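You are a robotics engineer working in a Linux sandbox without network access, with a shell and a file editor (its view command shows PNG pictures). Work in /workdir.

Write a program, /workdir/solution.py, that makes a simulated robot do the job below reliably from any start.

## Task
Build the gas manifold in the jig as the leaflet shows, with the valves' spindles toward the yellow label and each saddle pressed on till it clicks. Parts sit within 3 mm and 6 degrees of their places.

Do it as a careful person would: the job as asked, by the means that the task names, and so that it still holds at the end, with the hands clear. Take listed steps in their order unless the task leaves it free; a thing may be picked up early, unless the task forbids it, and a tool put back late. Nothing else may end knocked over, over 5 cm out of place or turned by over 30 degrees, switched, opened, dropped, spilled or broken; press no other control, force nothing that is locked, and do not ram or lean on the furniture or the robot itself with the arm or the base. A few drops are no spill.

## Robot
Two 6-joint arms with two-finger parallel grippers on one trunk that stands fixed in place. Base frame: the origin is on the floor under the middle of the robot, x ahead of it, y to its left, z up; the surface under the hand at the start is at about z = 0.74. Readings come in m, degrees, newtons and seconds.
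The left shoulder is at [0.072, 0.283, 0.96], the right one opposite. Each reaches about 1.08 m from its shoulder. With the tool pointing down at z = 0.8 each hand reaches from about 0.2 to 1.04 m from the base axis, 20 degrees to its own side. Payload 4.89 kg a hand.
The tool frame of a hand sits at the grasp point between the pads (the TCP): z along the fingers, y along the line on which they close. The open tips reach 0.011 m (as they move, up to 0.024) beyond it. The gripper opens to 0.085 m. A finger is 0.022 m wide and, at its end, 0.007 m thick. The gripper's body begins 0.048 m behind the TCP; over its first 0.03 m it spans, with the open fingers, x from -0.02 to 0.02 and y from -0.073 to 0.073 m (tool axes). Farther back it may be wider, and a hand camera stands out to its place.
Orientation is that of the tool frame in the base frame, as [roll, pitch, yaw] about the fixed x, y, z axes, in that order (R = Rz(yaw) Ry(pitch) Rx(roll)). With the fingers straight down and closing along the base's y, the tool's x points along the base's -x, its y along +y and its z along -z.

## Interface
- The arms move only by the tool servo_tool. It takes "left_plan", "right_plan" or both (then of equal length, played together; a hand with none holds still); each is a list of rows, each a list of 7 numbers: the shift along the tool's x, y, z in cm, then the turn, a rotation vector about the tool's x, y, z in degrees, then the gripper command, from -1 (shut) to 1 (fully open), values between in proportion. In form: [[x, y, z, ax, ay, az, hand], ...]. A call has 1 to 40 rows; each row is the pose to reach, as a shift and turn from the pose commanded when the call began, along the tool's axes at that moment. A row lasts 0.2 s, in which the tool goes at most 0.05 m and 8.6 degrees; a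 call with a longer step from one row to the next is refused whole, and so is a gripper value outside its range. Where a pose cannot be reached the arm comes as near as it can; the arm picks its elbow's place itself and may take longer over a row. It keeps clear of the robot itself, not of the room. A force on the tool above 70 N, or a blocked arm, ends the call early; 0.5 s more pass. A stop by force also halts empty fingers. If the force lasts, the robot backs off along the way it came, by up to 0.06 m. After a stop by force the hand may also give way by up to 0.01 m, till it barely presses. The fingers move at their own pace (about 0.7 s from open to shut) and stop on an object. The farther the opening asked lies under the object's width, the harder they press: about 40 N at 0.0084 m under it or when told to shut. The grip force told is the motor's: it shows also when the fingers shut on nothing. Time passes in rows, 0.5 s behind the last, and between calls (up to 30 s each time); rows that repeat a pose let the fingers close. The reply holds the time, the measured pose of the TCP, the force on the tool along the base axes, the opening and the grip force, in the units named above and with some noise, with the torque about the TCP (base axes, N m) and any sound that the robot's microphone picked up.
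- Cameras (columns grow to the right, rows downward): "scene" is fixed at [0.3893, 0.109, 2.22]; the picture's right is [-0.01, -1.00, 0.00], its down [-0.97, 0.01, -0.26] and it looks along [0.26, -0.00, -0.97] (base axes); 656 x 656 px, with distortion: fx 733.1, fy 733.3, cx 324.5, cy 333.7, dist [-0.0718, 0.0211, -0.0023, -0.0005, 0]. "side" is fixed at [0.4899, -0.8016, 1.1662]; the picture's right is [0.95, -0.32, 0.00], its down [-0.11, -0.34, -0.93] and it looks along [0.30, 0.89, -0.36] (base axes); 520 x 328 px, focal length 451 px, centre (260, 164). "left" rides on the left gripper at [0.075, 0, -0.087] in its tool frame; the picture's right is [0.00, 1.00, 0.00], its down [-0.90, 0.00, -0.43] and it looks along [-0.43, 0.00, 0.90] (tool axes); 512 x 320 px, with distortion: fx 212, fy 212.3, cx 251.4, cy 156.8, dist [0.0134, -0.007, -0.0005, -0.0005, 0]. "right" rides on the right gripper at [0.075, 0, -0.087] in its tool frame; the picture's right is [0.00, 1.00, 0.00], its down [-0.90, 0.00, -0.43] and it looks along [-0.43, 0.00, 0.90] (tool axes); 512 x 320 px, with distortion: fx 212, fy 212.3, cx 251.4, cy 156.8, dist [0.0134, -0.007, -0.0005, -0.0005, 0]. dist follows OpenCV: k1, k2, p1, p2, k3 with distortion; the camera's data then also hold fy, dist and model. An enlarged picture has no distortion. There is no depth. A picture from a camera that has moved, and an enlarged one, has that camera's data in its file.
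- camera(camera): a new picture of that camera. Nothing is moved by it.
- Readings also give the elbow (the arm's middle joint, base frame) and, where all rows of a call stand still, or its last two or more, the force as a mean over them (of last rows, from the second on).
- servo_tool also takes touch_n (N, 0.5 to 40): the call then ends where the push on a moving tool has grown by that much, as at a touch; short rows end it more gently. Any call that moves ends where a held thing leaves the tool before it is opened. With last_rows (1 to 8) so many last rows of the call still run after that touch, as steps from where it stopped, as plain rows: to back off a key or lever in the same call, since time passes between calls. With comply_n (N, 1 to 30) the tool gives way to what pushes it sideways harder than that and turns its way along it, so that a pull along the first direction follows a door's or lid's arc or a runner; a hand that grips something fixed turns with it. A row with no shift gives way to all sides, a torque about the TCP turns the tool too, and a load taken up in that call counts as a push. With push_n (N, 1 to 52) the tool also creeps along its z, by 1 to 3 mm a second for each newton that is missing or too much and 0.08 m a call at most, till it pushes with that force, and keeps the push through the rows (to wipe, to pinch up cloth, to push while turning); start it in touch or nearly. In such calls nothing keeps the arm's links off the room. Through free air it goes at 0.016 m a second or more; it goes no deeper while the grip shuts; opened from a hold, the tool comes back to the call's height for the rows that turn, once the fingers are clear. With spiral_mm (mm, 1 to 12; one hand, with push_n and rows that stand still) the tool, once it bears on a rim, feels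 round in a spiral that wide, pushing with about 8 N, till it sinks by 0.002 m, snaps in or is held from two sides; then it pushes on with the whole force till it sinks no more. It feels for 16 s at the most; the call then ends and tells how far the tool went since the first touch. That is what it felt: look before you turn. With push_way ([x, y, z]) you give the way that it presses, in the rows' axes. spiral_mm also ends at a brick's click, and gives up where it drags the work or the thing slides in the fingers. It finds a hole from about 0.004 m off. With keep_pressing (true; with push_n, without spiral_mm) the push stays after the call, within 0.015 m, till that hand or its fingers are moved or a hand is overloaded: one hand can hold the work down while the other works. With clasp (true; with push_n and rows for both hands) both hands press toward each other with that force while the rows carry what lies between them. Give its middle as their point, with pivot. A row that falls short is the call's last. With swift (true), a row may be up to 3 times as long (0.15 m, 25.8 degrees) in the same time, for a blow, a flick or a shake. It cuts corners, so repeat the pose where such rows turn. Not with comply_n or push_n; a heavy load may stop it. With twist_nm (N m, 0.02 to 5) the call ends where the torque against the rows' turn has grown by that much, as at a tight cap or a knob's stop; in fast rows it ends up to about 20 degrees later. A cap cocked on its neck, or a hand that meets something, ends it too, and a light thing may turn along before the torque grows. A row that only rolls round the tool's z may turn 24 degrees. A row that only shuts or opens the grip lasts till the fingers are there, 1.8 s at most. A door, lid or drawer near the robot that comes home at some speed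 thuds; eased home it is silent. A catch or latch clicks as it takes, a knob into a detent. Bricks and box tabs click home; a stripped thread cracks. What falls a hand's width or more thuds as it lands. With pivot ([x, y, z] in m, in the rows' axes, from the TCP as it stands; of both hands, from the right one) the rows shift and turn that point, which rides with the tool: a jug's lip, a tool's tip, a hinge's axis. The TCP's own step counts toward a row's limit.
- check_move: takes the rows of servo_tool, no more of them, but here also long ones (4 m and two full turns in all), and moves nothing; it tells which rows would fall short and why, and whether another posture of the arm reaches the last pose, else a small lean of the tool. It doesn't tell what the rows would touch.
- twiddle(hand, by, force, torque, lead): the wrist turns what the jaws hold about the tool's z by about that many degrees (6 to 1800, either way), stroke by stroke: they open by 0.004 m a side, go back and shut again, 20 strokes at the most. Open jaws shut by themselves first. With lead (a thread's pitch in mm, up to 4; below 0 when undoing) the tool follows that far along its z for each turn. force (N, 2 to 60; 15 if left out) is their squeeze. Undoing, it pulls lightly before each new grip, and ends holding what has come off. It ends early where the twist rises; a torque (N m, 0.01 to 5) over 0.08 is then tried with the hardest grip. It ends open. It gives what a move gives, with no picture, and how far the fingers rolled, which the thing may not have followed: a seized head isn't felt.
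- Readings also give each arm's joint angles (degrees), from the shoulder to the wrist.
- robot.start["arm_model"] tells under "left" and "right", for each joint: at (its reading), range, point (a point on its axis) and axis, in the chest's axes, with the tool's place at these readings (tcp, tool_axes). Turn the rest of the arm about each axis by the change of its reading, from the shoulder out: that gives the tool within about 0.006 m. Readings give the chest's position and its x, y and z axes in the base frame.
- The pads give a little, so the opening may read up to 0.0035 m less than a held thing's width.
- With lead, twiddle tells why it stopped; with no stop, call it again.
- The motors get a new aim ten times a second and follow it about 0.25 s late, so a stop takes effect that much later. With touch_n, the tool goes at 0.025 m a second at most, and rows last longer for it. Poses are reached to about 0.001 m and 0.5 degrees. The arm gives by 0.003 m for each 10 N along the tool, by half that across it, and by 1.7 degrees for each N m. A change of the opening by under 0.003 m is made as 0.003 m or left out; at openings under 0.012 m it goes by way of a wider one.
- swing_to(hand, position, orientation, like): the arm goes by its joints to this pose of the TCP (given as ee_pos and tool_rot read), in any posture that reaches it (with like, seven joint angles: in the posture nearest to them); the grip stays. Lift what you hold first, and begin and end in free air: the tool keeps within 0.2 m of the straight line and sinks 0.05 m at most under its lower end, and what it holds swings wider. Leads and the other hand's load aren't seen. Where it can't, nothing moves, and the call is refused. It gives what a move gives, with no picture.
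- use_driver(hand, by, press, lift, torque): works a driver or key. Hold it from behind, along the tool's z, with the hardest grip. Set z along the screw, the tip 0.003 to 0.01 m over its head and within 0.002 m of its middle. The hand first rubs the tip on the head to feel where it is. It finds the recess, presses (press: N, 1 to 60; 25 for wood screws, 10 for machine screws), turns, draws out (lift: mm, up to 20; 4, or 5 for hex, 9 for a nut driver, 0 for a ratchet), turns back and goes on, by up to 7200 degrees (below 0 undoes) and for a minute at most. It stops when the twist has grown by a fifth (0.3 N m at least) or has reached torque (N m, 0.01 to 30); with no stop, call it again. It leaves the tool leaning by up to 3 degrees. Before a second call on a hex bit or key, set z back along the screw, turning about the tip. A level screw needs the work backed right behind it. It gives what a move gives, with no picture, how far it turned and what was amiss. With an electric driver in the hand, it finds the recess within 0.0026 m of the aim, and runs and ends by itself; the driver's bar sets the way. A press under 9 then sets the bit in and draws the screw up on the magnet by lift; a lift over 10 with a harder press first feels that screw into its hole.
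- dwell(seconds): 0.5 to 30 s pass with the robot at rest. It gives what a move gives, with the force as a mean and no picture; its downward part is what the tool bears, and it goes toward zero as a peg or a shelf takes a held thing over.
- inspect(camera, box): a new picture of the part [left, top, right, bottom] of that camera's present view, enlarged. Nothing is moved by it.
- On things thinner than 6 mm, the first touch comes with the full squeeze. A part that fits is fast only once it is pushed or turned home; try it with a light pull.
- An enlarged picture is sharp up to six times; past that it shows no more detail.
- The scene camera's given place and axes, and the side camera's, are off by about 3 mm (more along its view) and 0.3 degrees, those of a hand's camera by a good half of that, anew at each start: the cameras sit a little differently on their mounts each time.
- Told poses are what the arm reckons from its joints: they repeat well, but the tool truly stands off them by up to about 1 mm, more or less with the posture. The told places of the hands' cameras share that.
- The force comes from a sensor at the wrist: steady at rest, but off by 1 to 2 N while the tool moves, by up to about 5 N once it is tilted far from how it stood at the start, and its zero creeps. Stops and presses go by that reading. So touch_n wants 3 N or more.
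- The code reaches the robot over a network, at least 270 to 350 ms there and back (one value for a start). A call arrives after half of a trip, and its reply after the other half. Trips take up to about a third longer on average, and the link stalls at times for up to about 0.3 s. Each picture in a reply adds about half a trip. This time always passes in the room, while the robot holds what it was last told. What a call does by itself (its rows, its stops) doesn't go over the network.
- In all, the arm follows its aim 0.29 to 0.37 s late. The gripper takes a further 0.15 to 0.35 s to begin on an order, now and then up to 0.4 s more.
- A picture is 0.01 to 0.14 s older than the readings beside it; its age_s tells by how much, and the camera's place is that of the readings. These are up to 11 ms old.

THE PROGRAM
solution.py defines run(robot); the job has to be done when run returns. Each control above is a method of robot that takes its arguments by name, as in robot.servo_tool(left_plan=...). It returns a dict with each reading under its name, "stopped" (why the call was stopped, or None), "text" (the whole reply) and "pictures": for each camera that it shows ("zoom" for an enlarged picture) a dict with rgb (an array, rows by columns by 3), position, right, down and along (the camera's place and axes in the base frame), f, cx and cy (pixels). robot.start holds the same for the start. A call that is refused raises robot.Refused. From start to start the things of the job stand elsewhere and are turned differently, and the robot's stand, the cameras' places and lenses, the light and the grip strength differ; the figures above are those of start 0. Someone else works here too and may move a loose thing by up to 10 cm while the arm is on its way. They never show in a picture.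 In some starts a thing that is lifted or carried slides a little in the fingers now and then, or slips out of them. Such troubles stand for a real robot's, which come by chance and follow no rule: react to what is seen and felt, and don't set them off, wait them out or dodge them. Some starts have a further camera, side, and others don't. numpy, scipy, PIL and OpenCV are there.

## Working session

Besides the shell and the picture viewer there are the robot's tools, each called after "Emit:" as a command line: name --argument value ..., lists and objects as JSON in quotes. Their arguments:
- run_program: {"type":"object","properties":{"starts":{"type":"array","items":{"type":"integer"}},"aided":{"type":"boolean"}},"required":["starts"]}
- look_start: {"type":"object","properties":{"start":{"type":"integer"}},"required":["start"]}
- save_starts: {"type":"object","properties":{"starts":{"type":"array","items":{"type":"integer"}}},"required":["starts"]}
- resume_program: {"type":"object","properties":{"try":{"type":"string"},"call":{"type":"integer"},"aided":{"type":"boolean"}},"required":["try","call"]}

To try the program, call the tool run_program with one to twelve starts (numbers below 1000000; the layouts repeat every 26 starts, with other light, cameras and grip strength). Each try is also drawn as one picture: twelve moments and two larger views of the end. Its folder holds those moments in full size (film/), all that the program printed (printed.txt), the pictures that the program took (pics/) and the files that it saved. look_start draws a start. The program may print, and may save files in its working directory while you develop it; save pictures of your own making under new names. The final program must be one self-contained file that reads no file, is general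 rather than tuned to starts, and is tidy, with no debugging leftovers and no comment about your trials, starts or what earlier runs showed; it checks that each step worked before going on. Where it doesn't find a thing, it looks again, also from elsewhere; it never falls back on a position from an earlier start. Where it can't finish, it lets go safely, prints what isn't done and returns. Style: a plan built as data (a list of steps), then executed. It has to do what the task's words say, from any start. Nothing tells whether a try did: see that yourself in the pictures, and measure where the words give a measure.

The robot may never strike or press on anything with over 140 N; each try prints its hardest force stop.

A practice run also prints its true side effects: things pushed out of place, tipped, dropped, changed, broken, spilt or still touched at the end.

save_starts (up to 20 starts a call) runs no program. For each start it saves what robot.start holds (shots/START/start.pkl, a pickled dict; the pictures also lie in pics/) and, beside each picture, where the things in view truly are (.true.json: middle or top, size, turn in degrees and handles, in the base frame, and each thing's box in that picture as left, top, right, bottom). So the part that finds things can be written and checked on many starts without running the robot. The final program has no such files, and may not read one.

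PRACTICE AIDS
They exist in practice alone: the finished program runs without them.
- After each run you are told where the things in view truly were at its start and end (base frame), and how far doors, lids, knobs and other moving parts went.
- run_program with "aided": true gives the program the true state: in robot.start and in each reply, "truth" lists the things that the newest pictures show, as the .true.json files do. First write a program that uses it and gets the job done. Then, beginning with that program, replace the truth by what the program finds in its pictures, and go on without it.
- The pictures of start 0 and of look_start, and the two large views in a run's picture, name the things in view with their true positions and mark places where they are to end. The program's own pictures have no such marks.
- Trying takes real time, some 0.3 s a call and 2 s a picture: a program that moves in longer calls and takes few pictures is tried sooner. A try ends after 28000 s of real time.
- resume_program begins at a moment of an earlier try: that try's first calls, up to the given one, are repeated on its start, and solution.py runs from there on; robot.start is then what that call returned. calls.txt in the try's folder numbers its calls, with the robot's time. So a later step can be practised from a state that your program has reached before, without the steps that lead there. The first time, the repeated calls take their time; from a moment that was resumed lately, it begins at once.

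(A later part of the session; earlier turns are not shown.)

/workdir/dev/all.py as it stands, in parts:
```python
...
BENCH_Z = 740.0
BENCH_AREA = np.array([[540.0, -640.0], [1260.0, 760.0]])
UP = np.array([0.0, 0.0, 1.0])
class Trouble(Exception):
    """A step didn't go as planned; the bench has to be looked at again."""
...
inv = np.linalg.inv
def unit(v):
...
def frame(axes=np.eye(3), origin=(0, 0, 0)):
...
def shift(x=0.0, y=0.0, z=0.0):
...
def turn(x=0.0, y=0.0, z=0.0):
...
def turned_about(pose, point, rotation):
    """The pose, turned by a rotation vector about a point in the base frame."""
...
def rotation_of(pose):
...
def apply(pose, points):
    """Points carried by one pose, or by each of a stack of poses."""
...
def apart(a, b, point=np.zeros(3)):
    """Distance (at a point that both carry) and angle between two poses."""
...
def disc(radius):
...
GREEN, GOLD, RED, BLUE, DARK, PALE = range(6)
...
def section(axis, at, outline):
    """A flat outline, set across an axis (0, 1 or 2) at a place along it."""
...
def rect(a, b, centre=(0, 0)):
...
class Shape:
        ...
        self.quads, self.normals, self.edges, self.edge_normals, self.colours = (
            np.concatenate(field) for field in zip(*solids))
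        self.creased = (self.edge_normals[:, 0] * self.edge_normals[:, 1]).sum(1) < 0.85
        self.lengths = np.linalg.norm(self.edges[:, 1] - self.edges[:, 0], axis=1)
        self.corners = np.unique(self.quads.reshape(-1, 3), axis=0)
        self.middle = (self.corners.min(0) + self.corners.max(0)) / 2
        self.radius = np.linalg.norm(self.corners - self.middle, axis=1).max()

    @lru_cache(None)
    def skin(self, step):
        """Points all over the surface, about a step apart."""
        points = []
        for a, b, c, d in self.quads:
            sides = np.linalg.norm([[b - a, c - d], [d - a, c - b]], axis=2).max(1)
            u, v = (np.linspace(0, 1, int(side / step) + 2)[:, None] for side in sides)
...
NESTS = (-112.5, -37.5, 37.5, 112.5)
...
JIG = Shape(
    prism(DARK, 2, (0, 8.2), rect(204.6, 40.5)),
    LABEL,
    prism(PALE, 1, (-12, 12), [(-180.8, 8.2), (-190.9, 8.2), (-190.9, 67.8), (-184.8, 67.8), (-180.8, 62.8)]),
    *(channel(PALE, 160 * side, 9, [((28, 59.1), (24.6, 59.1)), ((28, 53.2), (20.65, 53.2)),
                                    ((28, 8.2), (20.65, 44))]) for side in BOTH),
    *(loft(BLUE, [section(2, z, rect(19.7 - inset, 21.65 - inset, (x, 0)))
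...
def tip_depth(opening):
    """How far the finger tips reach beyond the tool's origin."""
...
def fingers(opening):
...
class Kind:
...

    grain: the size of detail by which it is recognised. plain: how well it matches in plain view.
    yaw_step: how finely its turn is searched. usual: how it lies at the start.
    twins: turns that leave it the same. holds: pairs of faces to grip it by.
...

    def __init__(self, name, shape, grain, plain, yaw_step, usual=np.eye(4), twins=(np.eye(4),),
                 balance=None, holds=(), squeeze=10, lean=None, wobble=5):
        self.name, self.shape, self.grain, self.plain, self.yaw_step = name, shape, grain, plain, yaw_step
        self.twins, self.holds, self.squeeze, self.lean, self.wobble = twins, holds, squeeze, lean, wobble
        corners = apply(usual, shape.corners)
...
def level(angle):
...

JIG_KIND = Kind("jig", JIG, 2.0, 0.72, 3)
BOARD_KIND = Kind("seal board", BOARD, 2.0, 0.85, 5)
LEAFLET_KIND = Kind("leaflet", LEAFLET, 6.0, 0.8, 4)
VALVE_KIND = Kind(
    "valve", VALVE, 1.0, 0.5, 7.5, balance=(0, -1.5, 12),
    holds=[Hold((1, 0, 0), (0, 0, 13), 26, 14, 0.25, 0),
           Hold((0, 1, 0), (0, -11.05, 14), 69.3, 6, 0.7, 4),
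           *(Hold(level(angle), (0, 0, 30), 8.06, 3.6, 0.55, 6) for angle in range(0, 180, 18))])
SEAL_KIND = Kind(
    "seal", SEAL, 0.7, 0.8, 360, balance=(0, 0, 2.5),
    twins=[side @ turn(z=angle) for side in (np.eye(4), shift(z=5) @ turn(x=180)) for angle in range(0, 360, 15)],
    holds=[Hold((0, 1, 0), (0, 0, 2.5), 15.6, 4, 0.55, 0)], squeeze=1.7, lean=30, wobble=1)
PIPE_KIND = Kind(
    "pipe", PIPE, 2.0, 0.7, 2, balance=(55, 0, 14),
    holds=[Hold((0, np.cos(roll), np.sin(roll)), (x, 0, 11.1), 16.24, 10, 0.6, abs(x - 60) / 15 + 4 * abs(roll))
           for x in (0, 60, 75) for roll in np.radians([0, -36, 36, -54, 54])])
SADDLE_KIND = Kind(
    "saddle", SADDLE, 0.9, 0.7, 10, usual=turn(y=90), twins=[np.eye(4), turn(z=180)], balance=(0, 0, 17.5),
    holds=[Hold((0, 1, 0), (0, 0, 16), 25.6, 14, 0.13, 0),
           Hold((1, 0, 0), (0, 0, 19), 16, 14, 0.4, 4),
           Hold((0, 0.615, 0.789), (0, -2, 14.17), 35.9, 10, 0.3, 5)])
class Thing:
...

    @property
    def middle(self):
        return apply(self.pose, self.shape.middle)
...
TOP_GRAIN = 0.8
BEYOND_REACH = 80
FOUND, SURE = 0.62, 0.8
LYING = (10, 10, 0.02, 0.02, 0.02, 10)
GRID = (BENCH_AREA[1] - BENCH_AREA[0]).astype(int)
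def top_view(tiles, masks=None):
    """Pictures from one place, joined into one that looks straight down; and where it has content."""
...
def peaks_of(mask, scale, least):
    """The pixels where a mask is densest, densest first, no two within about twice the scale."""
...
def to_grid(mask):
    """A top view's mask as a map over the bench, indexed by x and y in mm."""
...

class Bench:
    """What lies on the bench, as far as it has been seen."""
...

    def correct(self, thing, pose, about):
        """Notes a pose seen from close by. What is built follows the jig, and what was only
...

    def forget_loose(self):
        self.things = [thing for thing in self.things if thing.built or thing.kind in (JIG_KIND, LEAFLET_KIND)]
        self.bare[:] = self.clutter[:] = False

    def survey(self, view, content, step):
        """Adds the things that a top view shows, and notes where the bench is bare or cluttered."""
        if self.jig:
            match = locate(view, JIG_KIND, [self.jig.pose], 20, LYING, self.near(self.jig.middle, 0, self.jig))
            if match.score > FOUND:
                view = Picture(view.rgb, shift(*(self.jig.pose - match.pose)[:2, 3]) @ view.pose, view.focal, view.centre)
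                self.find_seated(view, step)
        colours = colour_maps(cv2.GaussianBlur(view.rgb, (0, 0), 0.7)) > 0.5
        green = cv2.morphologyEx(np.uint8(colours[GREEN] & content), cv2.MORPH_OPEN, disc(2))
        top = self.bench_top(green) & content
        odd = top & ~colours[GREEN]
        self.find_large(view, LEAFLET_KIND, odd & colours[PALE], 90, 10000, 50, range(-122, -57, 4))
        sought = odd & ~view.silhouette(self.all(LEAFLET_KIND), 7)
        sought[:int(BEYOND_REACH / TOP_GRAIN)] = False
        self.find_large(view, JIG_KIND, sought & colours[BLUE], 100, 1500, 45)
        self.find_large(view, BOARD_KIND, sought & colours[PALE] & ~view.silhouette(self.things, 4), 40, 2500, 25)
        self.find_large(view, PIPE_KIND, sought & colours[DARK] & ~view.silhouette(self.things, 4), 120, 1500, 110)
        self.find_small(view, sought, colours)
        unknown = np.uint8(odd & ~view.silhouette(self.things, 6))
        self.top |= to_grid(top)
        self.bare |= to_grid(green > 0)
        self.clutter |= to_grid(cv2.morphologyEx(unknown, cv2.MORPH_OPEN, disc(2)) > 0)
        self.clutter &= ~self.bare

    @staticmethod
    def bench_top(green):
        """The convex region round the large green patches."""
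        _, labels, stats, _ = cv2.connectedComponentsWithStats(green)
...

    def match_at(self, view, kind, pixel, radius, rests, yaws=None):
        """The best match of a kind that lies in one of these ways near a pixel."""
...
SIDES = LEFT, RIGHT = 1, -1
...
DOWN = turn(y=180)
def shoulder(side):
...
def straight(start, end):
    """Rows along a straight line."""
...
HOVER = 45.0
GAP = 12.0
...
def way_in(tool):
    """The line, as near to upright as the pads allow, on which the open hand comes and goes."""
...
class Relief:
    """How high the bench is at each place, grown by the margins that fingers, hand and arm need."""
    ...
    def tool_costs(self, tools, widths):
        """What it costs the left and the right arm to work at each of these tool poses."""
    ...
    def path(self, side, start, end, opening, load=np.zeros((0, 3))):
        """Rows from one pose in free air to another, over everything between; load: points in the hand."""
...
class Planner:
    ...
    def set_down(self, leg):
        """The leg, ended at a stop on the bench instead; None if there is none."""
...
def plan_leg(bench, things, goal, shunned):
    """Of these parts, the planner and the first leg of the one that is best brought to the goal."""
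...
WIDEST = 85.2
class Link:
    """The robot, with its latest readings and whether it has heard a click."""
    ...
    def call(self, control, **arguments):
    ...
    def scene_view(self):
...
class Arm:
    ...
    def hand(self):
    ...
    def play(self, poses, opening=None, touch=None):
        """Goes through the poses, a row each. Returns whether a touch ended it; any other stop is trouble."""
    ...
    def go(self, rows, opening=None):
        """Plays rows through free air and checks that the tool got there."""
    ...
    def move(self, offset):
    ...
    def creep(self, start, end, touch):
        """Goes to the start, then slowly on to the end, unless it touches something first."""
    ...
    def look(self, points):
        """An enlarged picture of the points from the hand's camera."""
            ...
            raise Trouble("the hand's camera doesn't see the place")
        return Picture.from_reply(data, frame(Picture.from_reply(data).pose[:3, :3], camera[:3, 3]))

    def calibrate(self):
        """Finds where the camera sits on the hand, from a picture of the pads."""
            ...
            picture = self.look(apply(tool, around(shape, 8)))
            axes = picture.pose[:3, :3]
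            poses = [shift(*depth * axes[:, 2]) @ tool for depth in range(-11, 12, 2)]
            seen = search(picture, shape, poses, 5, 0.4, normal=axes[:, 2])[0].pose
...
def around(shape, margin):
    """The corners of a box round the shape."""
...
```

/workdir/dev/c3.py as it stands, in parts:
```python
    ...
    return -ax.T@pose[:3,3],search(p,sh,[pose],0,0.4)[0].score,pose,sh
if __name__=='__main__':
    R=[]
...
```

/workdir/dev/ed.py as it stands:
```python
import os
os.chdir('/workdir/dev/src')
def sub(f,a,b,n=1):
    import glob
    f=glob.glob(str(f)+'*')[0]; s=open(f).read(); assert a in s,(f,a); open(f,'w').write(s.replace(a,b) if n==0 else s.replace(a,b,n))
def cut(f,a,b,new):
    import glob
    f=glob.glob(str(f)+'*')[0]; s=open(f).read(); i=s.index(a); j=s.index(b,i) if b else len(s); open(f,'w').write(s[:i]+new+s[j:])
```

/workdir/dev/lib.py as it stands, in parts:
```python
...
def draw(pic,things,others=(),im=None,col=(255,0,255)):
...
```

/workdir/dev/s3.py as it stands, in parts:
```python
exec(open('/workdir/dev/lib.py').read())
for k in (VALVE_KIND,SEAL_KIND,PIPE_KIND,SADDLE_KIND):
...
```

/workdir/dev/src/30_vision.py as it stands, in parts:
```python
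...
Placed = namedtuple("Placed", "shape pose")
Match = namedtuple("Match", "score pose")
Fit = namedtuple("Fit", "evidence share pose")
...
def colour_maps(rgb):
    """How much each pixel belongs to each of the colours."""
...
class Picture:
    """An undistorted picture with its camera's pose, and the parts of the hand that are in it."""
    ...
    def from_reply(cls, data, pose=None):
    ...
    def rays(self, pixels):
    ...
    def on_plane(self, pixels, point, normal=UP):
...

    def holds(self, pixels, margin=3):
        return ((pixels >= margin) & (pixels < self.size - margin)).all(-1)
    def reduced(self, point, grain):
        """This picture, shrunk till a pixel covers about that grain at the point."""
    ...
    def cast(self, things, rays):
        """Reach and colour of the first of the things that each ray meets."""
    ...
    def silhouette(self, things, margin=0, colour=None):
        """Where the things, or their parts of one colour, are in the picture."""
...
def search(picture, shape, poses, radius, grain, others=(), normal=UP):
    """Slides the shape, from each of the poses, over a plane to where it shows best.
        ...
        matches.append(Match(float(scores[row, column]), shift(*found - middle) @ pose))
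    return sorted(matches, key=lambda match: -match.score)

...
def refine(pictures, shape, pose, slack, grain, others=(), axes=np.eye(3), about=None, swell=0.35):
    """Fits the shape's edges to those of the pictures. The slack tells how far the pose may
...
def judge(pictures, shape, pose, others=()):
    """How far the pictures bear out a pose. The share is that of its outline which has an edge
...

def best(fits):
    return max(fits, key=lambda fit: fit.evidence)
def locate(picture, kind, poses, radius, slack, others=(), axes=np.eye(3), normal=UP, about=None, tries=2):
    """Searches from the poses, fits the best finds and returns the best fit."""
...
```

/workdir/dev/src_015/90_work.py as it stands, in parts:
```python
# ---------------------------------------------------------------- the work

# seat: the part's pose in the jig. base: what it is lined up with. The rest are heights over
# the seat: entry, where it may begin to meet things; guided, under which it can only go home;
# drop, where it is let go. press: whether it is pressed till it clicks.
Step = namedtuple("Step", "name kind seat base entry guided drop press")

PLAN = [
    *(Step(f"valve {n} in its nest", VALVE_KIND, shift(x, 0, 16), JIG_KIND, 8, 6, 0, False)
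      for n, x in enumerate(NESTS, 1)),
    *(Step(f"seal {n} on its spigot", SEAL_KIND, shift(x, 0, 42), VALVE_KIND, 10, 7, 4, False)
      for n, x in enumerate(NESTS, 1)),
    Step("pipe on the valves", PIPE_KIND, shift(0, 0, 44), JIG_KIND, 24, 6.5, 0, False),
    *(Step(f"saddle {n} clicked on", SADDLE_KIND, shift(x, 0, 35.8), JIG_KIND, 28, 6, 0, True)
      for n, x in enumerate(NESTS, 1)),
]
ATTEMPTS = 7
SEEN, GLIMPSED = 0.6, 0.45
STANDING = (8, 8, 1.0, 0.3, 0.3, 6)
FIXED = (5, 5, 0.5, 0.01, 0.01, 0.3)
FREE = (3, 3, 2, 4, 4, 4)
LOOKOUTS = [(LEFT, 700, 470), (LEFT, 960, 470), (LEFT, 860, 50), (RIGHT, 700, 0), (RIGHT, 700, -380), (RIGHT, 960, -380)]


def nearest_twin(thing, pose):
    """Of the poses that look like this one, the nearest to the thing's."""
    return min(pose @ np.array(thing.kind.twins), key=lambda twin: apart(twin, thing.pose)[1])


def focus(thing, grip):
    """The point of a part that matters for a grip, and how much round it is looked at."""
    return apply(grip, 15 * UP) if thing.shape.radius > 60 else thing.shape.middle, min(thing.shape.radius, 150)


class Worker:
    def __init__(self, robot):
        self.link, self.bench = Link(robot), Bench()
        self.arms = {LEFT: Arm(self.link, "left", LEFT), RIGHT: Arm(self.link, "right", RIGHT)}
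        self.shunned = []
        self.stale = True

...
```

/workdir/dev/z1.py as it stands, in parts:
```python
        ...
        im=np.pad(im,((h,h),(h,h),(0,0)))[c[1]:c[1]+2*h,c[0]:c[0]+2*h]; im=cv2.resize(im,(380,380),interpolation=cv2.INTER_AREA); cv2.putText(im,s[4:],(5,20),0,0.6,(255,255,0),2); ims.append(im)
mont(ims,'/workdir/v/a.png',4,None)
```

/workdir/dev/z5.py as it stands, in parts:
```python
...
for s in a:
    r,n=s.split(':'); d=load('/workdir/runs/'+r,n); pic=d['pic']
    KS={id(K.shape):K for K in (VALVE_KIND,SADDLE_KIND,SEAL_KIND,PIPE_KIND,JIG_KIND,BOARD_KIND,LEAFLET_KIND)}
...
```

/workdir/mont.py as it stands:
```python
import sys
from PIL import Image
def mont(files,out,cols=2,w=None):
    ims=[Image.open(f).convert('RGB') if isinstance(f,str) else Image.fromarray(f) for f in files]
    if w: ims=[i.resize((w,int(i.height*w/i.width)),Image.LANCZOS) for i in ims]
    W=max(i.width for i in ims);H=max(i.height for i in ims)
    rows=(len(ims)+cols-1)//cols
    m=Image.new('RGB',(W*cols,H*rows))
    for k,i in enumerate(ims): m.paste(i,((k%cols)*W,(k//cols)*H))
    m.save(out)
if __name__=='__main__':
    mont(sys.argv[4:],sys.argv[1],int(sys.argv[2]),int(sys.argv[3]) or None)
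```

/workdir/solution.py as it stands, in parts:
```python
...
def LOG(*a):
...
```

```bash
cd /workdir && python3 - <<'E'
exec(open('/workdir/dev/ed.py').read())
s=open('30_vision.py').read().rstrip('\n')+'''


def recognise(pictures, kind, height, others):
    """Finds a thing that may lie in any way at about a height, from pictures from several sides.
    It is sought where its colour shows and none of the other things has it."""
    shape, grain, fits = kind.shape, kind.grain, [Fit(0, 0, None)]
    for picture in pictures:
        view = picture.reduced(picture.on_plane(picture.centre, height * UP), grain)
        odd = (view.layers[kind.colour] > 0.5) & ~view.silhouette(others, 2, kind.colour)
        _, density, _, pixel = cv2.minMaxLoc(cv2.GaussianBlur(np.float32(odd), (0, 0), 8 / grain))
        if density < 0.05 or best(fits).share > 0.78:
            continue
        place = shift(*view.on_plane(np.array(pixel), height * UP))
        poses = [place @ turn(z=yaw) @ tumble for tumble in kind.tumbles() for yaw in np.arange(0, 360, kind.yaw_step)]
        for _, pose in search(picture, shape, poses, 0.6 * shape.radius + 8, grain, normal=picture.pose[:3, 2])[:20]:
            ray = unit(apply(pose, shape.middle) - picture.eye)
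            pose = max((shift(*depth * ray) @ pose for depth in range(-39, 40, 3)), key=lambda pose: sum(
                search(other, shape, [pose], 2, 1.5 * grain)[0].score for other in pictures if other is not picture))
            for blur in (2 * grain, grain):
                pose = refine(pictures, shape, pose, (5, 5, 5, 15, 15, 15), blur, others, swell=0.05)
            fits.append(judge(pictures, shape, pose, others))
    return best(fits)


'''
open('30_vision.py','w').write(s)
sub(40,'''    grain: the size of detail by which it is recognised. plain: how well it matches in plain view.
''','''    colour: its telltale one. grain: the size of detail by which it is recognised.
    plain: how well it matches in plain view.
''')
sub(40,'''    def __init__(self, name, shape, grain, plain, yaw_step, usual=np.eye(4), twins=(np.eye(4),),
                 balance=None, holds=(), squeeze=10, lean=None, wobble=5):
        self.name, self.shape, self.grain, self.plain, self.yaw_step = name, shape, grain, plain, yaw_step
''','''    def __init__(self, name, shape, colour, grain, plain, yaw_step, usual=np.eye(4), twins=(np.eye(4),),
                 balance=None, holds=(), squeeze=10, lean=None, wobble=5):
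        self.name, self.shape, self.colour = name, shape, colour
        self.grain, self.plain, self.yaw_step = grain, plain, yaw_step
''')
sub(40,'''    @lru_cache(None)
    def grips(self):''','''    def tumbles(self):
        """Its resting poses and poses with every other side up, all about its middle."""
        heights = np.linspace(-0.99, 0.99, 100)
        ups = [np.sqrt(1 - z * z) * np.array(level(137.5 * n)) + z * UP for n, z in enumerate(heights)]
        kept = []
        for up in [rest[2, :3] for _, rest in self.rests] + ups:
            if all((np.array(self.twins)[:, :3, :3] @ up @ other).max() < 0.98 for other in kept) or self.yaw_step == 360:
                kept.append(up)
        return [frame(Rotation.align_vectors([UP], [up])[0].as_matrix()) @ shift(*-self.shape.middle) for up in kept]

    @lru_cache(None)
    def grips(self):''')
sub(40,'JIG, 2.0','JIG, BLUE, 2.0');sub(40,'BOARD, 2.0','BOARD, PALE, 2.0');sub(40,'LEAFLET, 6.0','LEAFLET, PALE, 6.0')
sub(40,'VALVE, 1.0','VALVE, GOLD, 1.0');sub(40,'SEAL, 0.7','SEAL, RED, 0.7');sub(40,'PIPE, 2.0','PIPE, DARK, 2.0');sub(40,'SADDLE, 0.9','SADDLE, GOLD, 0.9')

sub(50,'FOUND, SURE = 0.62, 0.8','FOUND, SURE = 0.45, 0.62')
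cut(50,'class Bench:','    def correct(','''Spot = namedtuple("Spot", "score point kinds")


class Bench:
    """What lies on the bench, as far as it has been seen. Spots are patches that couldn't be
    told from afar; doubts are places where what seemed to lie there did not."""

    def __init__(self):
        self.things, self.spots, self.doubts = [], [], []
        self.top = np.zeros(GRID, bool)
        self.bare = np.zeros(GRID, bool)
        self.clutter = np.zeros(GRID, bool)

    def all(self, *kinds):
        return [thing for thing in self.things if thing.kind in kinds]

    def loose(self, kind):
        return [thing for thing in self.all(kind) if not thing.built]

    @property
    def jig(self):
        return next(iter(self.all(JIG_KIND)), None)

    def near(self, point, distance, but=None):
        return [thing for thing in self.things if thing is not but
                and np.linalg.norm(thing.middle - point) < distance + thing.shape.radius]

    def on_jig(self, point):
        return self.jig and (abs(apply(inv(self.jig.pose), point)[:2]) < JIG.corners.max(0)[:2] + 8).all()

    def at_seat(self, step, thing):
        """Whether a thing lies on or close by the step's seat."""
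        return np.linalg.norm(thing.middle - apply(self.jig.pose @ step.seat, thing.shape.middle)) < 10

    def add_examined(self, thing):
        """Adds a thing that was taken for clutter from afar."""
        thing.seen_close = True
        self.things.append(thing)
        _, labels, stats, centres = cv2.connectedComponentsWithStats(np.uint8(self.clutter))
        distances = np.linalg.norm(centres[:, ::-1] + BENCH_AREA[0] - thing.middle[:2], axis=1)
        self.clutter &= ~((stats[:, cv2.CC_STAT_AREA] < 4000) & (distances < 70))[labels]

''')
cut(50,'    def forget_loose(','    @staticmethod','''    def forget_loose(self):
        self.things = [thing for thing in self.things if thing.built or thing.kind in (JIG_KIND, LEAFLET_KIND)]
        self.spots = []
        self.bare[:] = self.clutter[:] = False

    def survey(self, view, content):
        """Adds the things that a top view shows, and notes where the bench is bare or cluttered."""
        if self.jig:
            fit = locate(view, JIG_KIND, [self.jig.pose], 20, LYING, self.near(self.jig.middle, 0, self.jig))
            if fit.share > 0.7 and fit.evidence > 200:
                aligned = shift(*(self.jig.pose - fit.pose)[:2, 3]) @ view.pose
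                view = Picture(view.rgb, aligned, view.focal, view.centre)
        colours = colour_maps(cv2.GaussianBlur(view.rgb, (0, 0), 0.7)) > 0.5
        green = cv2.morphologyEx(np.uint8(colours[GREEN] & content), cv2.MORPH_OPEN, disc(2))
        top = self.bench_top(green) & content
        odd = top & ~colours[GREEN]
        self.find_large(view, LEAFLET_KIND, odd & colours[PALE], 90, 10000, 50, range(-122, -57, 4))
        sought = odd & ~view.silhouette(self.all(LEAFLET_KIND), 7)
        sought[:int(BEYOND_REACH / TOP_GRAIN)] = False
        for kind, *sizes in ((JIG_KIND, 100, 1500, 45), (BOARD_KIND, 40, 2500, 25), (PIPE_KIND, 120, 1500, 110)):
            self.find_large(view, kind, sought & colours[kind.colour] & ~view.silhouette(self.things, 4), *sizes)
        if self.jig and not self.all(PIPE_KIND):
            self.find_pipe_on_jig(view)
        self.find_small(view, sought, colours)
        unknown = np.uint8(odd & ~view.silhouette(self.things, 6))
        self.top |= to_grid(top)
        self.bare |= to_grid(green > 0)
        self.clutter |= to_grid(cv2.morphologyEx(unknown, cv2.MORPH_OPEN, disc(2)) > 0)
        self.clutter &= ~self.bare

''')
cut(50,'    def match_at(',None,'''    def floor_at(self, view, pixel, things):
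        """The height of what a pixel shows: of one of the things, or else of the bench."""
        ray = view.rays(pixel[None])
        reach = view.cast(things, ray)[0][0]
        return BENCH_Z if np.isinf(reach) else view.eye[2] + reach * ray[0, 2]

    def match_at(self, view, kind, pixel, radius, rests, yaws=None, floor=BENCH_Z):
        """The best match of a kind that lies in one of these ways near a pixel."""
        poses = []
        for rest in rests:
            place = view.on_plane(pixel, (floor + apply(rest, kind.shape.middle)[2]) * UP)
            poses += [shift(*place[:2], floor) @ turn(z=yaw) @ rest for yaw in yaws or np.arange(0, 360, kind.yaw_step)]
        _, share, pose = locate(view, kind, poses, radius, LYING, tries=3)
        return Match(share * search(view, kind.shape, [pose], 0, kind.grain)[0].score / kind.plain, pose)

    def find_large(self, view, kind, mask, scale, least, radius, yaws=None):
        if self.all(kind):
            return
        found = Match(FOUND, None)
        for rests in filter(None, ([kind.usual], [rest for _, rest in kind.rests])):
            for pixel, _ in zip(peaks_of(mask, scale, least), range(4)):
                if found.score < SURE:
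                    found = max(found, self.match_at(view, kind, pixel, radius, rests, yaws), key=score_of)
        LOG(' big', kind.name, round(found.score, 2), found.pose is not None and found.pose[:2, 3].round())
        if found.pose is not None:
            self.things.append(Thing(kind, found.pose))

    def find_pipe_on_jig(self, view):
        seated = self.jig.pose @ shift(z=POST_TOP)
        poses = [seated @ turn(z=yaw) @ shift(z=11) @ turn(x=roll) @ shift(z=-11)
                 for yaw in range(-20, 21, 2) for roll in range(0, 360, 45)]
        fit = locate(view, PIPE_KIND, poses, 60, (10, 10, 2, 20, 2, 5), axes=seated[:3, :3], tries=5)
        LOG(' pipe on jig', round(fit.share, 2), round(fit.evidence), (inv(seated) @ fit.pose)[:3, 3].round(), rotation_of(inv(seated) @ fit.pose).round())
        if fit.share > 0.8 and fit.evidence > 400:
            self.things.append(Thing(PIPE_KIND, fit.pose))

    def find_small(self, view, odd, colours):
        """Explains what is left, patch by patch, as seals, valves or saddles, or notes it as a spot."""
        left = ~view.silhouette(self.things, 4)
        for colour in (GOLD, RED):
            left |= colours[colour] & ~view.silhouette(self.things, 4, colour)
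        left &= odd
        large = cv2.morphologyEx(np.uint8(left), cv2.MORPH_OPEN, disc(28 / TOP_GRAIN))
        left &= colours[RED] | (cv2.dilate(large, disc(14 / TOP_GRAIN)) == 0)
        for kinds, mask, radius in (([SEAL_KIND], colours[RED], 8), ([VALVE_KIND, SADDLE_KIND], ~colours[RED], 18)):
            for pixel in peaks_of(left & mask, 9, 25):
                u, v = np.round(pixel).astype(int)
                if (left & mask)[max(v - 16, 0):v + 17, max(u - 16, 0):u + 17].sum() * TOP_GRAIN ** 2 < 25:
                    continue
                floor = self.floor_at(view, pixel, self.things)
                point = view.on_plane(pixel, (floor + 8) * UP)
                (score, pose), kind = self.best_small(view, kinds, pixel, radius, floor)
                LOG(' small', kind.name, round(score, 2), pose[:3, 3].round())
                found = Thing(kind, pose)
                if score < FOUND or self.on_jig(point) or any(np.linalg.norm(point - at) < 40 for at in self.doubts):
                    self.spots.append(Spot(score, point, kinds))
                elif all(np.linalg.norm(found.middle - old.middle) > 14 for old in self.all(kind)):
                    self.things.append(found)
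                    left &= ~view.silhouette([found], 4)

    def best_small(self, view, kinds, pixel, radius, floor):
        matches = [(self.match_at(view, kind, pixel, radius, [kind.usual], floor=floor), kind) for kind in kinds]
        if max(match.score for match, _ in matches) < SURE or self.doubts:
            matches += [(self.match_at(view, kind, pixel, radius, [rest for _, rest in kind.rests], floor=floor), kind)
                        for kind in kinds]
        return max(matches, key=lambda pair: pair[0].score)


''')
sub(30,'def best(fits):','''def score_of(match):
    return match.score


def best(fits):''')
sub(30,'sorted(matches, key=lambda match: -match.score)','sorted(matches, key=score_of, reverse=True)')
sub(20,'PEGS = ','POST_TOP = 44\nPEGS = ')
sub(20,'(20.65, 44))','(20.65, POST_TOP))')
sub(80,'''        return Picture.from_reply(data, frame(Picture.from_reply(data).pose[:3, :3], camera[:3, 3]))
''','''        picture = Picture.from_reply(data, frame(Picture.from_reply(data).pose[:3, :3], camera[:3, 3]))
        picture.hand = [Placed(shape(round(self.width)), self.pose) for shape in (fingers, hand_body)]
        return picture
''')
cut(80,'    @property\n    def hand(','    def holds(','')
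sub(80,'            axes = picture.pose[:3, :3]\n','            axes, picture.hand = picture.pose[:3, :3], []\n')
E
```

```text
(no output)
```

```bash
cd /workdir && python3 - <<'E'
exec(open('/workdir/dev/ed.py').read())
sub(50,'''        sought[:int(BEYOND_REACH / TOP_GRAIN)] = False
''','''        bulky = cv2.morphologyEx(np.uint8(sought), cv2.MORPH_OPEN, disc(28 / TOP_GRAIN))
        sought[:int(BEYOND_REACH / TOP_GRAIN)] = False
''')
sub(50,'''        self.find_small(view, sought, colours)
''','''        bulky &= ~view.silhouette(self.things, 20)
        self.find_small(view, sought & (colours[RED] | (cv2.dilate(bulky, disc(10)) == 0)), colours)
''')
sub(50,'''        large = cv2.morphologyEx(np.uint8(left), cv2.MORPH_OPEN, disc(28 / TOP_GRAIN))
        left &= colours[RED] | (cv2.dilate(large, disc(14 / TOP_GRAIN)) == 0)
''','')
open('90_work.py','w').write('''# ---------------------------------------------------------------- the work

# Fit a part. seat: its pose in the jig. base: what it is lined up with. The rest are heights over
# the seat: entry, where it may begin to meet things; guided, under which it can only go home;
# drop, where it is let go.
Place = namedtuple("Place", "name kind seat base entry guided drop")
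# Press a part that has been placed down to its seat, till it clicks.
Press = namedtuple("Press", "name kind seat")

PLAN = [
    *(Place(f"valve {n} in its nest", VALVE_KIND, shift(x, 0, 16), JIG_KIND, 8, 6, 0)
      for n, x in enumerate(NESTS, 1)),
    *(Place(f"seal {n} on its spigot", SEAL_KIND, shift(x, 0, 42), VALVE_KIND, 10, 7, 4)
      for n, x in enumerate(NESTS, 1)),
    Place("pipe on the valves", PIPE_KIND, shift(z=POST_TOP), JIG_KIND, 24, 6.5, 0),
    *(step for n, x in enumerate(NESTS, 1) for step in (
        Place(f"saddle {n} over its valve", SADDLE_KIND, shift(x, 0, 37.5), JIG_KIND, 26, 2.3, 0),
        Press(f"saddle {n} pressed till it clicks", SADDLE_KIND, shift(x, 0, 35.8)))),
]
ATTEMPTS = 8
SEEN, GLIMPSED = 0.66, 0.55
STANDING = (8, 8, 1.0, 0.3, 0.3, 6)
FIXED = (5, 5, 0.5, 0.01, 0.01, 0.3)
FREE = (3, 3, 2, 4, 4, 4)
LOOKOUTS = [(LEFT, 700, 470), (LEFT, 960, 470), (LEFT, 860, 50),
            (RIGHT, 700, 0), (RIGHT, 700, -380), (RIGHT, 960, -380)]
YAWS = np.array([turn(z=yaw) @ DOWN for yaw in range(0, 360, 30)])


def nearest_twin(thing, pose):
    """Of the poses that look like this one, the nearest to the thing's."""
    return min(pose @ np.array(thing.kind.twins), key=lambda twin: apart(twin, thing.pose)[1])


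def focus(thing, grip):
    """The point of a part that matters for a grip, and how much round it is looked at."""
    return apply(grip, 15 * UP) if thing.shape.radius > 60 else thing.shape.middle, min(thing.shape.radius, 150)


def cube(point, half):
    return point + half * np.concatenate([np.eye(3), -np.eye(3)])


class Worker:
    def __init__(self, robot):
        self.link, self.bench = Link(robot), Bench()
        self.arms = {LEFT: Arm(self.link, "left", LEFT), RIGHT: Arm(self.link, "right", RIGHT)}
        self.busy = self.arms[LEFT]
        self.shunned = []
        self.stale = True

    # ---- getting about

    def travel(self, arm, pose, opening=None, load=None, grip=None):
        if pose is not arm.parking:
            self.park(self.arms[-arm.side])
            self.busy = arm
        points = apply(inv(grip), load.shape.skin(4)) if load else np.zeros((0, 3))
        width = max(arm.width, opening or 0)
        arm.go(Relief(self.bench, load).path(arm.side, arm.pose, pose, width, points), opening)

    def park(self, *arms):
        for arm in arms or self.arms.values():
            if apart(arm.pose, arm.parking)[0] > 30:
                self.travel(arm, arm.parking)

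    def withdraw(self, arm):
        """Opens the fingers and takes the hand up off the part."""
        arm.grip(arm.width + GAP)
        arm.move(HOVER * way_in(arm.pose))

    def step_back(self, arm):
        """Takes the hand up and aside, for a second view that the fingers don't hide."""
        back, inward = (unit(way * [1, 1, 0]) for way in (-arm.pose[:3, 0], shoulder(arm.side) - arm.pose[:3, 3]))
        offsets = [30 * UP + 55 * unit(way) for way in (back + 0.3 * inward, back + inward, inward)]
        tools = np.array([shift(*offset) @ arm.pose for offset in offsets])
        costs = Relief(self.bench).tool_costs(tools, np.full(3, arm.width))[SIDES.index(arm.side)]
        arm.move(offsets[np.argmin(costs + [0, 1, 2])] if costs.min() < np.inf else 20 * UP)

    def handiest(self, tools, opening, tolls=0):
        """The arm and the one of these tool poses that are best to go to."""
        costs = Relief(self.bench).tool_costs(tools, np.full(len(tools), opening)) + tolls
        costs[SIDES.index(-self.busy.side)] += 1.5
        costs += [apart(self.busy.pose, tool)[1] / 200 for tool in tools]
        if costs.min() == np.inf:
            raise Trouble("neither hand can get to the place")
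        row, index = np.unravel_index(costs.argmin(), costs.shape)
        return self.arms[SIDES[row]], tools[index]

    # ---- finding things

    def survey(self, step):
        """Looks over the bench, and from close by wherever a missing part of the step's kind may be."""
        bench, kind, last = self.bench, step.kind, self.busy.pose[:3, 3]
        self.park()
        bench.forget_loose()
        view, content = self.link.scene_view()
        bench.survey(view, content)
        KEEP('survey', view, None, bench.things, content=content)
        for lookout in LOOKOUTS:
            if not bench.jig:
                self.look_out(*lookout)
        if not bench.jig:
            raise Trouble("no jig was found")
        needed = sum(isinstance(other, Place) and other.kind is kind for other in PLAN)
        examined = []
        for point in self.hiding_places(step, last):
            if len(bench.all(kind)) >= needed:
                break
            known = examined + [thing.middle for thing in bench.loose(kind)]
            if kind is not PIPE_KIND and all(np.linalg.norm((point - other)[:2]) > 30 for other in known):
                examined.append(point)
                self.examine(kind, point)
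        if not bench.loose(kind):
            raise Trouble(f"no {kind.name} was found")
        self.stale = False

    def hiding_places(self, step, last):
        """Where a missing part may be. The jig, where it would be in the way, is always searched,
        the rest only as long as there is no other part to go on with."""
        bench = self.bench

        def spots():
            ranked = sorted(bench.spots, key=lambda spot: np.linalg.norm(spot.point - last) / 1000 - spot.score)
            return [spot.point for spot in ranked if step.kind in spot.kinds]

        yield from filter(bench.on_jig, spots())
        yield apply(bench.jig.pose @ step.seat, step.kind.shape.middle)
        along_jig = [apply(bench.jig.pose, np.array([x, 0, 25])) for x in range(-150, 226, 75)]
        for lookout in (None, *LOOKOUTS):
            if lookout and not bench.loose(step.kind):
                self.look_out(*lookout)
            for point in spots() + sorted(along_jig, key=lambda point: np.linalg.norm(point - last)):
                if not bench.loose(step.kind):
                    yield point

    def look_out(self, side, x, y):
        """Surveys the bench round a place from above it."""
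        arm, point = self.arms[side], np.array([x, y, BENCH_Z])
        heading = np.degrees(np.arctan2(*(point - shoulder(side))[1::-1]))
        self.travel(arm, shift(*point + 340 * UP) @ turn(z=heading) @ shift(x=-70) @ DOWN, WIDEST)
        picture = arm.look(section(2, BENCH_Z, rect(160, 230, point[:2])))
        self.bench.survey(*top_view([picture], [picture.silhouette(picture.hand, 8)]))
        KEEP('lookout', picture, None, self.bench.things)

    def examine(self, kind, point):
        """Looks at a place from three sides, and notes the part that lies there, however it lies."""
        sighting = turn(y=13) @ shift(-27, 0, -125)
        pictures = []
        for side in (80, 180, 280):
            lines = [frame(self.bench.jig.pose[:3, :3], point) @ turn(z=side) @ turn(y=lean) for lean in (32, 16, 0)]
            tools = np.concatenate([line @ YAWS @ sighting for line in lines])
            try:
                arm, tool = self.handiest(tools, WIDEST, np.repeat([0, 3, 6], len(YAWS)))
                self.travel(arm, tool, WIDEST)
                pictures.append(arm.look(cube(point, 55)))
            except Trouble:
                continue
        if len(pictures) > 1:
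            near = self.bench.near(point, 80)
            fit = recognise(pictures, kind, point[2], near)
            LOG(" examine", kind.name, point.round(), len(pictures), round(fit.share, 2), round(fit.evidence), fit.pose is not None and (apply(fit.pose, kind.shape.middle).round(1), fit.pose[2, :3].round(2)))
            KEEP("examine", pictures, fit.pose is not None and Placed(kind.shape, fit.pose), near, point=point, kind=kind.name)
            if fit.share > SEEN:
                self.bench.add_examined(Thing(kind, fit.pose))

    # ---- looking closely

    def close_look(self, arm, thing, about, size, slack, satisfies=lambda pose: True):
        """Finds a thing, by what shows of it round one of its points, and notes where it is.
        Unless the first look satisfies, there is a second one from elsewhere."""
        point = apply(thing.pose, about)
        radius = (4 if thing.kind is JIG_KIND else 8) if thing.seen_close else 16
        turns = (0, -7, 7) if thing.shape.radius < 60 and thing.kind.yaw_step < 360 and not thing.built else (0,)
        poses = [turned_about(thing.pose, point, angle * UP) for angle in turns]
        near = self.bench.near(point, size + 20, but=thing)
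        pictures, fits = [], []
        for again in (False, True):
            if again:
                self.step_back(arm)
            pictures.append(arm.look(cube(point, size + radius)))
            fits.append(fit := locate(pictures[-1], thing.kind, poses, radius, slack, near, about=about))
            if again:
                joint = [refine(pictures, thing.shape, pose, slack, thing.kind.grain, near, about=about)
                         for _, _, pose in fits]
                fit = best([fit, *(judge(pictures, thing.shape, pose, near) for pose in joint)])
            LOG(" look", thing.kind.name, round(fit.share, 2), (apply(fit.pose, about) - point).round(1), rotation_of(fit.pose @ inv(thing.pose)).round(1))
            KEEP("look", pictures[-1], Placed(thing.shape, fit.pose), near, prior=thing.pose, about=about)
            if fit.share > SEEN and (again or satisfies(fit.pose)):
                self.bench.correct(thing, fit.pose, about)
                return fit.pose
        self.bench.doubts.append(point)
        raise Trouble(f"the {thing.kind.name} isn't where it was")

    def look_in_hand(self, arm, thing, leg):
        """The grip as it is now, should the part have slid in the fingers."""
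        tool, grip = arm.pose, leg.grip
        pose, pinch = tool @ inv(grip), apply(tool, (tip_depth(arm.width) - 6) * UP)
        picture = arm.look(apply(pose, around(thing.shape, 8)))
        slack = (2.5, 0.4, 2.5, 0.7, thing.kind.wobble, 0.7)
        poses = [turned_about(pose, pinch, k * thing.kind.wobble * tool[:3, 1]) for k in range(-4, 5)]
        fit = locate(picture, thing.kind, poses, 8, slack, axes=tool[:3, :3], normal=picture.pose[:3, 2],
                     about=apply(inv(pose), pinch), tries=6)
        LOG(" hand", round(fit.share, 2), (apply(inv(tool) @ fit.pose @ inv(pose), pinch) - apply(inv(tool), pinch)).round(1), rotation_of(inv(tool) @ fit.pose @ grip).round(1), round(arm.width, 1))
        KEEP("hand", picture, Placed(thing.shape, fit.pose), [], prior=pose, tool=tool)
        if fit.share < GLIMPSED or not arm.holds(leg.width):
            raise Trouble(f"the {thing.kind.name} isn't in the fingers as it should be")
        thing.pose = fit.pose
        return inv(fit.pose) @ tool

    def line_up(self, arm, leg, step):
        """The part's seat, from a look at what it goes into."""
        jig = self.bench.jig
        if step.base is JIG_KIND:
            about = apply(step.seat @ leg.twin @ leg.grip, 20 * UP)
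            return self.close_look(arm, jig, about, 160 if step.kind.shape.radius > 60 else 80, FIXED) @ step.seat
        valve = self.built_at(step.base, step.seat)
        before = valve.pose
        spigot = apply(self.close_look(arm, valve, 26 * UP, 28, STANDING), 26 * UP)
        valve.pose = before
        return frame(jig.pose[:3, :3], spigot)

    def built_at(self, kind, seat):
        return min(self.bench.all(kind), key=lambda thing: apart(thing.pose, self.bench.jig.pose @ seat)[0])

    def is_seated(self, arm, thing, seat, grip):
        """Looks whether the part lies on its seat."""
        points = thing.shape.skin(5)
        points = points[np.linalg.norm(points, axis=1) < 130]

        def home(pose):
            squares = ((apply(pose, points) - apply(seat, points)) ** 2).mean(0)
            return squares[:2].sum() < 2.4 ** 2 and squares[2] < 2.8 ** 2

        return home(self.close_look(arm, thing, *focus(thing, grip), FREE, home))

    # ---- moving a part

    def take(self, arm, thing, leg):
        """Grips the part; False if it lies otherwise than the leg assumed."""
        about, size = focus(thing, leg.grip)
        known = thing.seen_close
        seen = self.close_look(arm, thing, about, size, STANDING)
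        distance, angle = apart(seen, leg.start, about)
        if distance > (4 if known else 10) or angle > 7:
            return False
        tool = seen @ leg.grip
        way = way_in(tool)
        arm.go(straight(arm.pose, shift(*(HOVER - 8) * way) @ tool))
        if arm.creep(shift(*12 * way) @ tool, tool, 6):
            if apart(arm.pose, tool)[0] > 2.5:
                raise Trouble(f"the hand met something on its way to the {thing.kind.name}")
            arm.move(1.5 * way)
        arm.grip(leg.width - thing.kind.squeeze)
        LOG(" shut", round(arm.width, 1), self.link.readings[arm.name + "_grasp_force"], (inv(tool) @ arm.pose)[:3, 3].round(1))
        if not arm.holds(leg.width):
            raise Trouble(f"the fingers didn't shut on the {thing.kind.name} as they should")
        return True

    def lift(self, arm, thing):
        if arm.play([shift(z=rise) @ arm.pose for rise in range(3, 16, 3)], touch=9):
            raise Trouble(f"the {thing.kind.name} is caught on something")

    def lower(self, arm, tool, entry):
        """Lowers the tool to a pose, or till it bears on something; returns the height left."""
        arm.go(straight(arm.pose, shift(z=HOVER - 8) @ tool))
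        touched = arm.creep(shift(z=entry + 3) @ tool, shift(z=-1.5) @ tool, 4)
        LOG(" lowered", touched, (arm.pose - tool)[:3, 3].round(1), self.link.readings[arm.name + "_force"])
        return (arm.pose - tool)[2, 3]

    def fit(self, arm, thing, leg, step):
        """Lowers the held part onto its seat, and returns its pose there."""
        for _ in range(3):
            grip = self.look_in_hand(arm, thing, leg)
            end = self.line_up(arm, leg, step) @ leg.twin
            if self.lower(arm, shift(z=step.drop) @ end @ grip, step.entry - step.drop) + step.drop < step.guided:
                return end
            self.lift(arm, thing)
            arm.go(straight(arm.pose, shift(z=HOVER) @ end @ grip))
        raise Trouble(f"the {thing.kind.name} wouldn't go into its place")

    def carry(self, planner, leg, step):
        """Does one leg. Returns whether the part is now on its seat."""
        arm, thing = self.arms[leg.side], planner.thing
        self.travel(arm, shift(*HOVER * way_in(leg.start @ leg.grip)) @ leg.start @ leg.grip, leg.width + GAP)
        thing.pose = leg.start
        if self.bench.at_seat(step, thing):
            if self.is_seated(arm, thing, nearest_twin(thing, self.bench.jig.pose @ step.seat), leg.grip):
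                return True
        if not self.take(arm, thing, leg):
            return False
        self.lift(arm, thing)
        end = shift(z=step.drop) @ self.bench.jig.pose @ step.seat @ leg.twin if leg.final else leg.end
        try:
            arm.move((HOVER - 15) * UP)
            self.travel(arm, shift(z=HOVER) @ end @ leg.grip, load=thing, grip=leg.grip)
            if leg.final:
                end = self.fit(arm, thing, leg, step)
            else:
                self.lower(arm, end @ self.look_in_hand(arm, thing, leg), 3)
        except Trouble:
            self.put_aside(arm, planner, leg)
            raise
        self.withdraw(arm)
        thing.pose, thing.seen_close = end, True
        return leg.final and self.is_seated(arm, thing, end, leg.grip)

    def put_aside(self, arm, planner, leg):
        """If the part is still in the fingers, feels it down onto the bench."""
        self.link.call("dwell", seconds=1)
        LOG(" aside", arm.holds(leg.width), arm.width, arm.pose[:3, 3].round())
        if arm.holds(leg.width):
            stop = planner.set_down(leg)
            tool = (stop.end if stop else leg.start) @ leg.grip
            arm.move(max(0, BENCH_Z + 130 - arm.pose[2, 3]) * UP + UP)
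            self.travel(arm, shift(z=HOVER) @ tool, load=planner.thing, grip=leg.grip)
            self.lower(arm, tool, 25)

    # ---- the steps

    def place(self, step):
        """Brings a part one leg nearer to the step's seat. Returns whether it is there."""
        bench = self.bench
        if self.stale or not bench.loose(step.kind):
            self.survey(step)
        loose = bench.loose(step.kind)
        loose = ([thing for thing in loose if bench.at_seat(step, thing)]
                 or [thing for thing in loose if bench.on_jig(thing.middle)] or loose)
        planner, leg = plan_leg(bench, loose, shift(z=step.drop) @ bench.jig.pose @ step.seat, self.shunned)
        LOG("LEG t", self.link.readings["time_s"], step.name, "LR"[leg.side < 0], leg.start[:2, 3].round(), "w", leg.width, "c %.1f" % leg.cost, "tilt", np.degrees(np.arcsin([(leg.start @ leg.grip)[2, 0], (leg.end @ leg.grip)[2, 0]])).round(), "" if leg.final else leg.end[:2, 3].round())
        try:
            planner.thing.built = self.carry(planner, leg, step)
        except Trouble:
            self.shunned.append((leg.side, leg.start @ leg.grip))
            raise
        if planner.thing.built:
            planner.thing.pose = bench.jig.pose @ step.seat
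        return planner.thing.built

    def press(self, step):
        """Presses on the part with shut fingers, harder and harder. Returns whether it has clicked."""
        if not self.link.clicked:
            top = apply(self.bench.jig.pose @ step.seat, step.kind.shape.corners.max(0) * UP)
            tools = frame(self.bench.jig.pose[:3, :3], top + tip_depth(0) * UP) @ YAWS[::3]
            arm, above = self.handiest(shift(z=6) @ tools, 0)
            self.travel(arm, shift(z=HOVER - 6) @ above, 0)
            if self.lower(arm, shift(z=-6) @ above, 6) > 5:
                raise Trouble(f"the {step.kind.name} stands too high")
            for force in (22, 30, 38):
                if not self.link.clicked:
                    depths = np.linspace(0, 4 + force / 2, 16)[1:]
                    arm.play([shift(z=-depth) @ arm.pose for depth in depths] + [arm.pose] * 2, touch=force)
                    LOG(" press", force, (arm.pose - above)[2, 3].round(1) + 6)
            arm.move(HOVER * UP)
        return self.link.clicked

    def do(self, step):
        """Works at a step till it is done; raises the last trouble if it can't."""
        action = {Place: self.place, Press: self.press}[type(step)]
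        last = Trouble("it wouldn't go into its place")
        self.link.clicked = False
        for _ in range(ATTEMPTS):
            try:
                if action(step):
                    return
            except Trouble as trouble:
                LOG("TROUBLE", f"{step.name}: {trouble}")
                last, self.stale = trouble, True
                self.free_hands()
        raise last

    def free_hands(self):
        for arm in self.arms.values():
            if arm.pose[2, 3] < BENCH_Z + 150:
                self.withdraw(arm)

    def start(self):
        self.park()
        for arm in self.arms.values():
            arm.calibrate()


def run(robot):
    worker = Worker(robot)
    done = 0
    try:
        worker.start()
        for step in PLAN:
            worker.do(step)
            done += 1
    except Trouble as trouble:
        print(f"Stopped: {trouble}. Not done: {', '.join(step.name for step in PLAN[done:])}.")
    worker.park()
''')
E
cat > dev/dbg.py <<'E'
import pickle as _pk
_log=open('log.txt','w'); _n=[0]
def LOG(*a):
    print(*a,file=_log,flush=True)
    if str(a[0]).startswith(('TROUBLE',)): print(str(a[1])[:60])
def _nm(s):
    return next((k for k,v in globals().items() if v is s),None)
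def _pic(pic):
    w=round(2*abs(pic.hand[0].shape.corners[:,1]).min()) if pic.hand else 0
    w=next((x for x in [w,w-2,*range(87)] if pic.hand and pic.hand[0].shape is fingers(x)),0)
    return dict(jpg=cv2.imencode('.png',np.clip(pic.rgb,0,255).astype(np.uint8))[1],pose=pic.pose,focal=pic.focal,centre=pic.centre,hand=pic.hand and (w,pic.hand[0].pose))
def KEEP(name,pic,thing,others,**kw):
    _n[0]+=1
    pics=[_pic(p) for p in (pic if isinstance(pic,list) else [pic])]
    _pk.dump(dict(name=name,pics=pics,thing=thing and (_nm(thing.shape),thing.pose),others=[(_nm(t.shape),t.pose) for t in others],**kw),open('k%03d.pkl'%_n[0],'wb'))
    print('   #%d'%_n[0],file=_log,flush=True)
E
cat > dev/kv.py <<'E'
# usage: kv.py run out cols width n1 n2 ...   (viewer for k###.pkl)
exec(open('/workdir/dev/lib.py').read())
def load(run,n):
    d=pickle.load(open(f'{run}/k{int(n):03d}.pkl','rb'))
    if 'pics' not in d:
        ints=[(a,b) for a,b in d['others'] if isinstance(a,int)]
        d['pics']=[dict(d,hand=ints and ints[0])]; d['others']=[(a,b) for a,b in d['others'] if isinstance(a,str)]
    d['P']=[]
    for p in d['pics']:
        pic=Picture(cv2.imdecode(p['jpg'],1),p['pose'],p['focal'],p['centre'])
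        if p['hand']: pic.hand=[Placed(s(p['hand'][0]),p['hand'][1]) for s in (fingers,hand_body)]
        d['P'].append(pic)
    d['pic']=d['P'][0]
    d['O']=[Placed(globals()[a],b) for a,b in d['others']]
    if d['thing']: d['T']=Placed(globals()[d['thing'][0]],d['thing'][1])
    return d
def render(d,n='',pic=None):
    pic=pic or d['pic']
    im=np.clip(pic.rgb,0,255).astype(np.uint8).copy()
    if d['thing']:
        if 'prior' in d: draw(pic,[Placed(d['T'].shape,d['prior'])],d['O']+pic.hand,im,(0,255,255))
        draw(pic,[d['T']],d['O']+pic.hand,im)
    elif d['name']!='examine': draw(pic,d['O'],[],im)
    cv2.putText(im,f"{n} {d['name']}",(5,20),0,0.7,(255,255,0),2)
    return im
if __name__=='__main__':
    run=glob.glob('/workdir/runs/'+sys.argv[1]+'*')[0]
    ds=[(load(run,n),n) for n in sys.argv[5:]]
    mont([render(d,n,p) for d,n in ds for p in d['P']],'/workdir/v/'+sys.argv[2]+'.png',int(sys.argv[3]),int(sys.argv[4]) or None)
E
cat > dev/z6.py <<'E'
import sys
a=sys.argv[1:]; sys.argv=['x']; __name__='z'
exec(open('/workdir/dev/kv.py').read())
KS={'VALVE':VALVE_KIND,'SADDLE':SADDLE_KIND,'SEAL':SEAL_KIND,'PIPE':PIPE_KIND,'JIG':JIG_KIND}
for s in a:
    r,n=s.split(':'); d=load(glob.glob('/workdir/runs/'+r[:3]+'_start'+r[3:])[0],n); pic=d['pic']; tool=d['tool']; pose=d['prior']; K=KS[d['thing'][0]]
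    w=d['pics'][0]['hand'][0]; pinch=apply(tool,(tip_depth(w)-6)*UP); slack=(2.5,0.4,2.5,0.7,K.wobble,0.7); t=time.time()
    poses=[turned_about(pose,pinch,k*K.wobble*tool[:3,1]) for k in range(-4,5)]
    f=locate(pic,K,poses,8,slack,axes=tool[:3,:3],normal=pic.pose[:3,2],about=apply(inv(pose),pinch),tries=6)
    print(s,K.name,'%.2f %.0f'%(f.share,f.evidence),(apply(inv(tool)@f.pose@inv(pose),pinch)-apply(inv(tool),pinch)).round(1),rotation_of(inv(tool)@f.pose@inv(pose)@tool).round(1),'%.1fs'%(time.time()-t))
E
python3 dev/z6.py 0156:52 0156:62 0155:43 0155:72 0153:70 0153:64 0157:39 0140:23 0157:31 0153:49 0140:27 0140:19 0140:35 0153:53; python3 dev/kv.py 014_start0 a 3 512 23 27 19
```

```text
0156:52 saddle 0.87 302 [0.4 0.1 0.1] [-0.4  0.1 -0.2] 0.5s
0156:62 saddle 0.93 354 [-0.1  0.2 -0.1] [ 0.5 -0.5  0.5] 0.4s
0155:43 saddle 0.89 358 [-0.4  0.3 -0.1] [ 0.7 -0.2 -0.4] 0.4s
0155:72 saddle 0.82 315 [ 0.6 -0.  -0.3] [-0.2  0.4 -0.2] 0.4s
0153:70 saddle 0.92 334 [-0.8  0.   0.8] [-0.1  8.3 -0. ] 0.5s
0153:64 saddle 0.95 339 [-1.   0.   0.4] [ 0.1  3.6 -0.1] 0.5s
0157:39 saddle 0.79 272 [-0.1  0.2 -0.3] [-0.2 -0.1 -0.1] 0.6s
0140:23 seal 0.72 53 [-0.1 -0.2  0.6] [-0.5 -4.  -0.2] 0.2s
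0157:31 seal 0.70 59 [ 1.2 -0.5  0.4] [-0.1 -4.   0.2] 0.3s
0153:49 seal 0.65 57 [ 0.7 -0.1  0.6] [ 0.3 -1.2  0.3] 0.2s
0140:27 seal 0.76 75 [1.1 0.2 0.7] [-0.1 -1.9 -0.1] 0.2s
0140:19 seal 0.88 122 [-0.6  0.4 -0.5] [ 0.5 -3.4  0.3] 0.3s
0140:35 pipe 0.97 1262 [0.  0.3 1.7] [-0.  -0.8  0.1] 0.5s
0153:53 pipe 0.94 1172 [-0.4 -0.3  1.5] [-0.   1.   0.1] 0.6s
```

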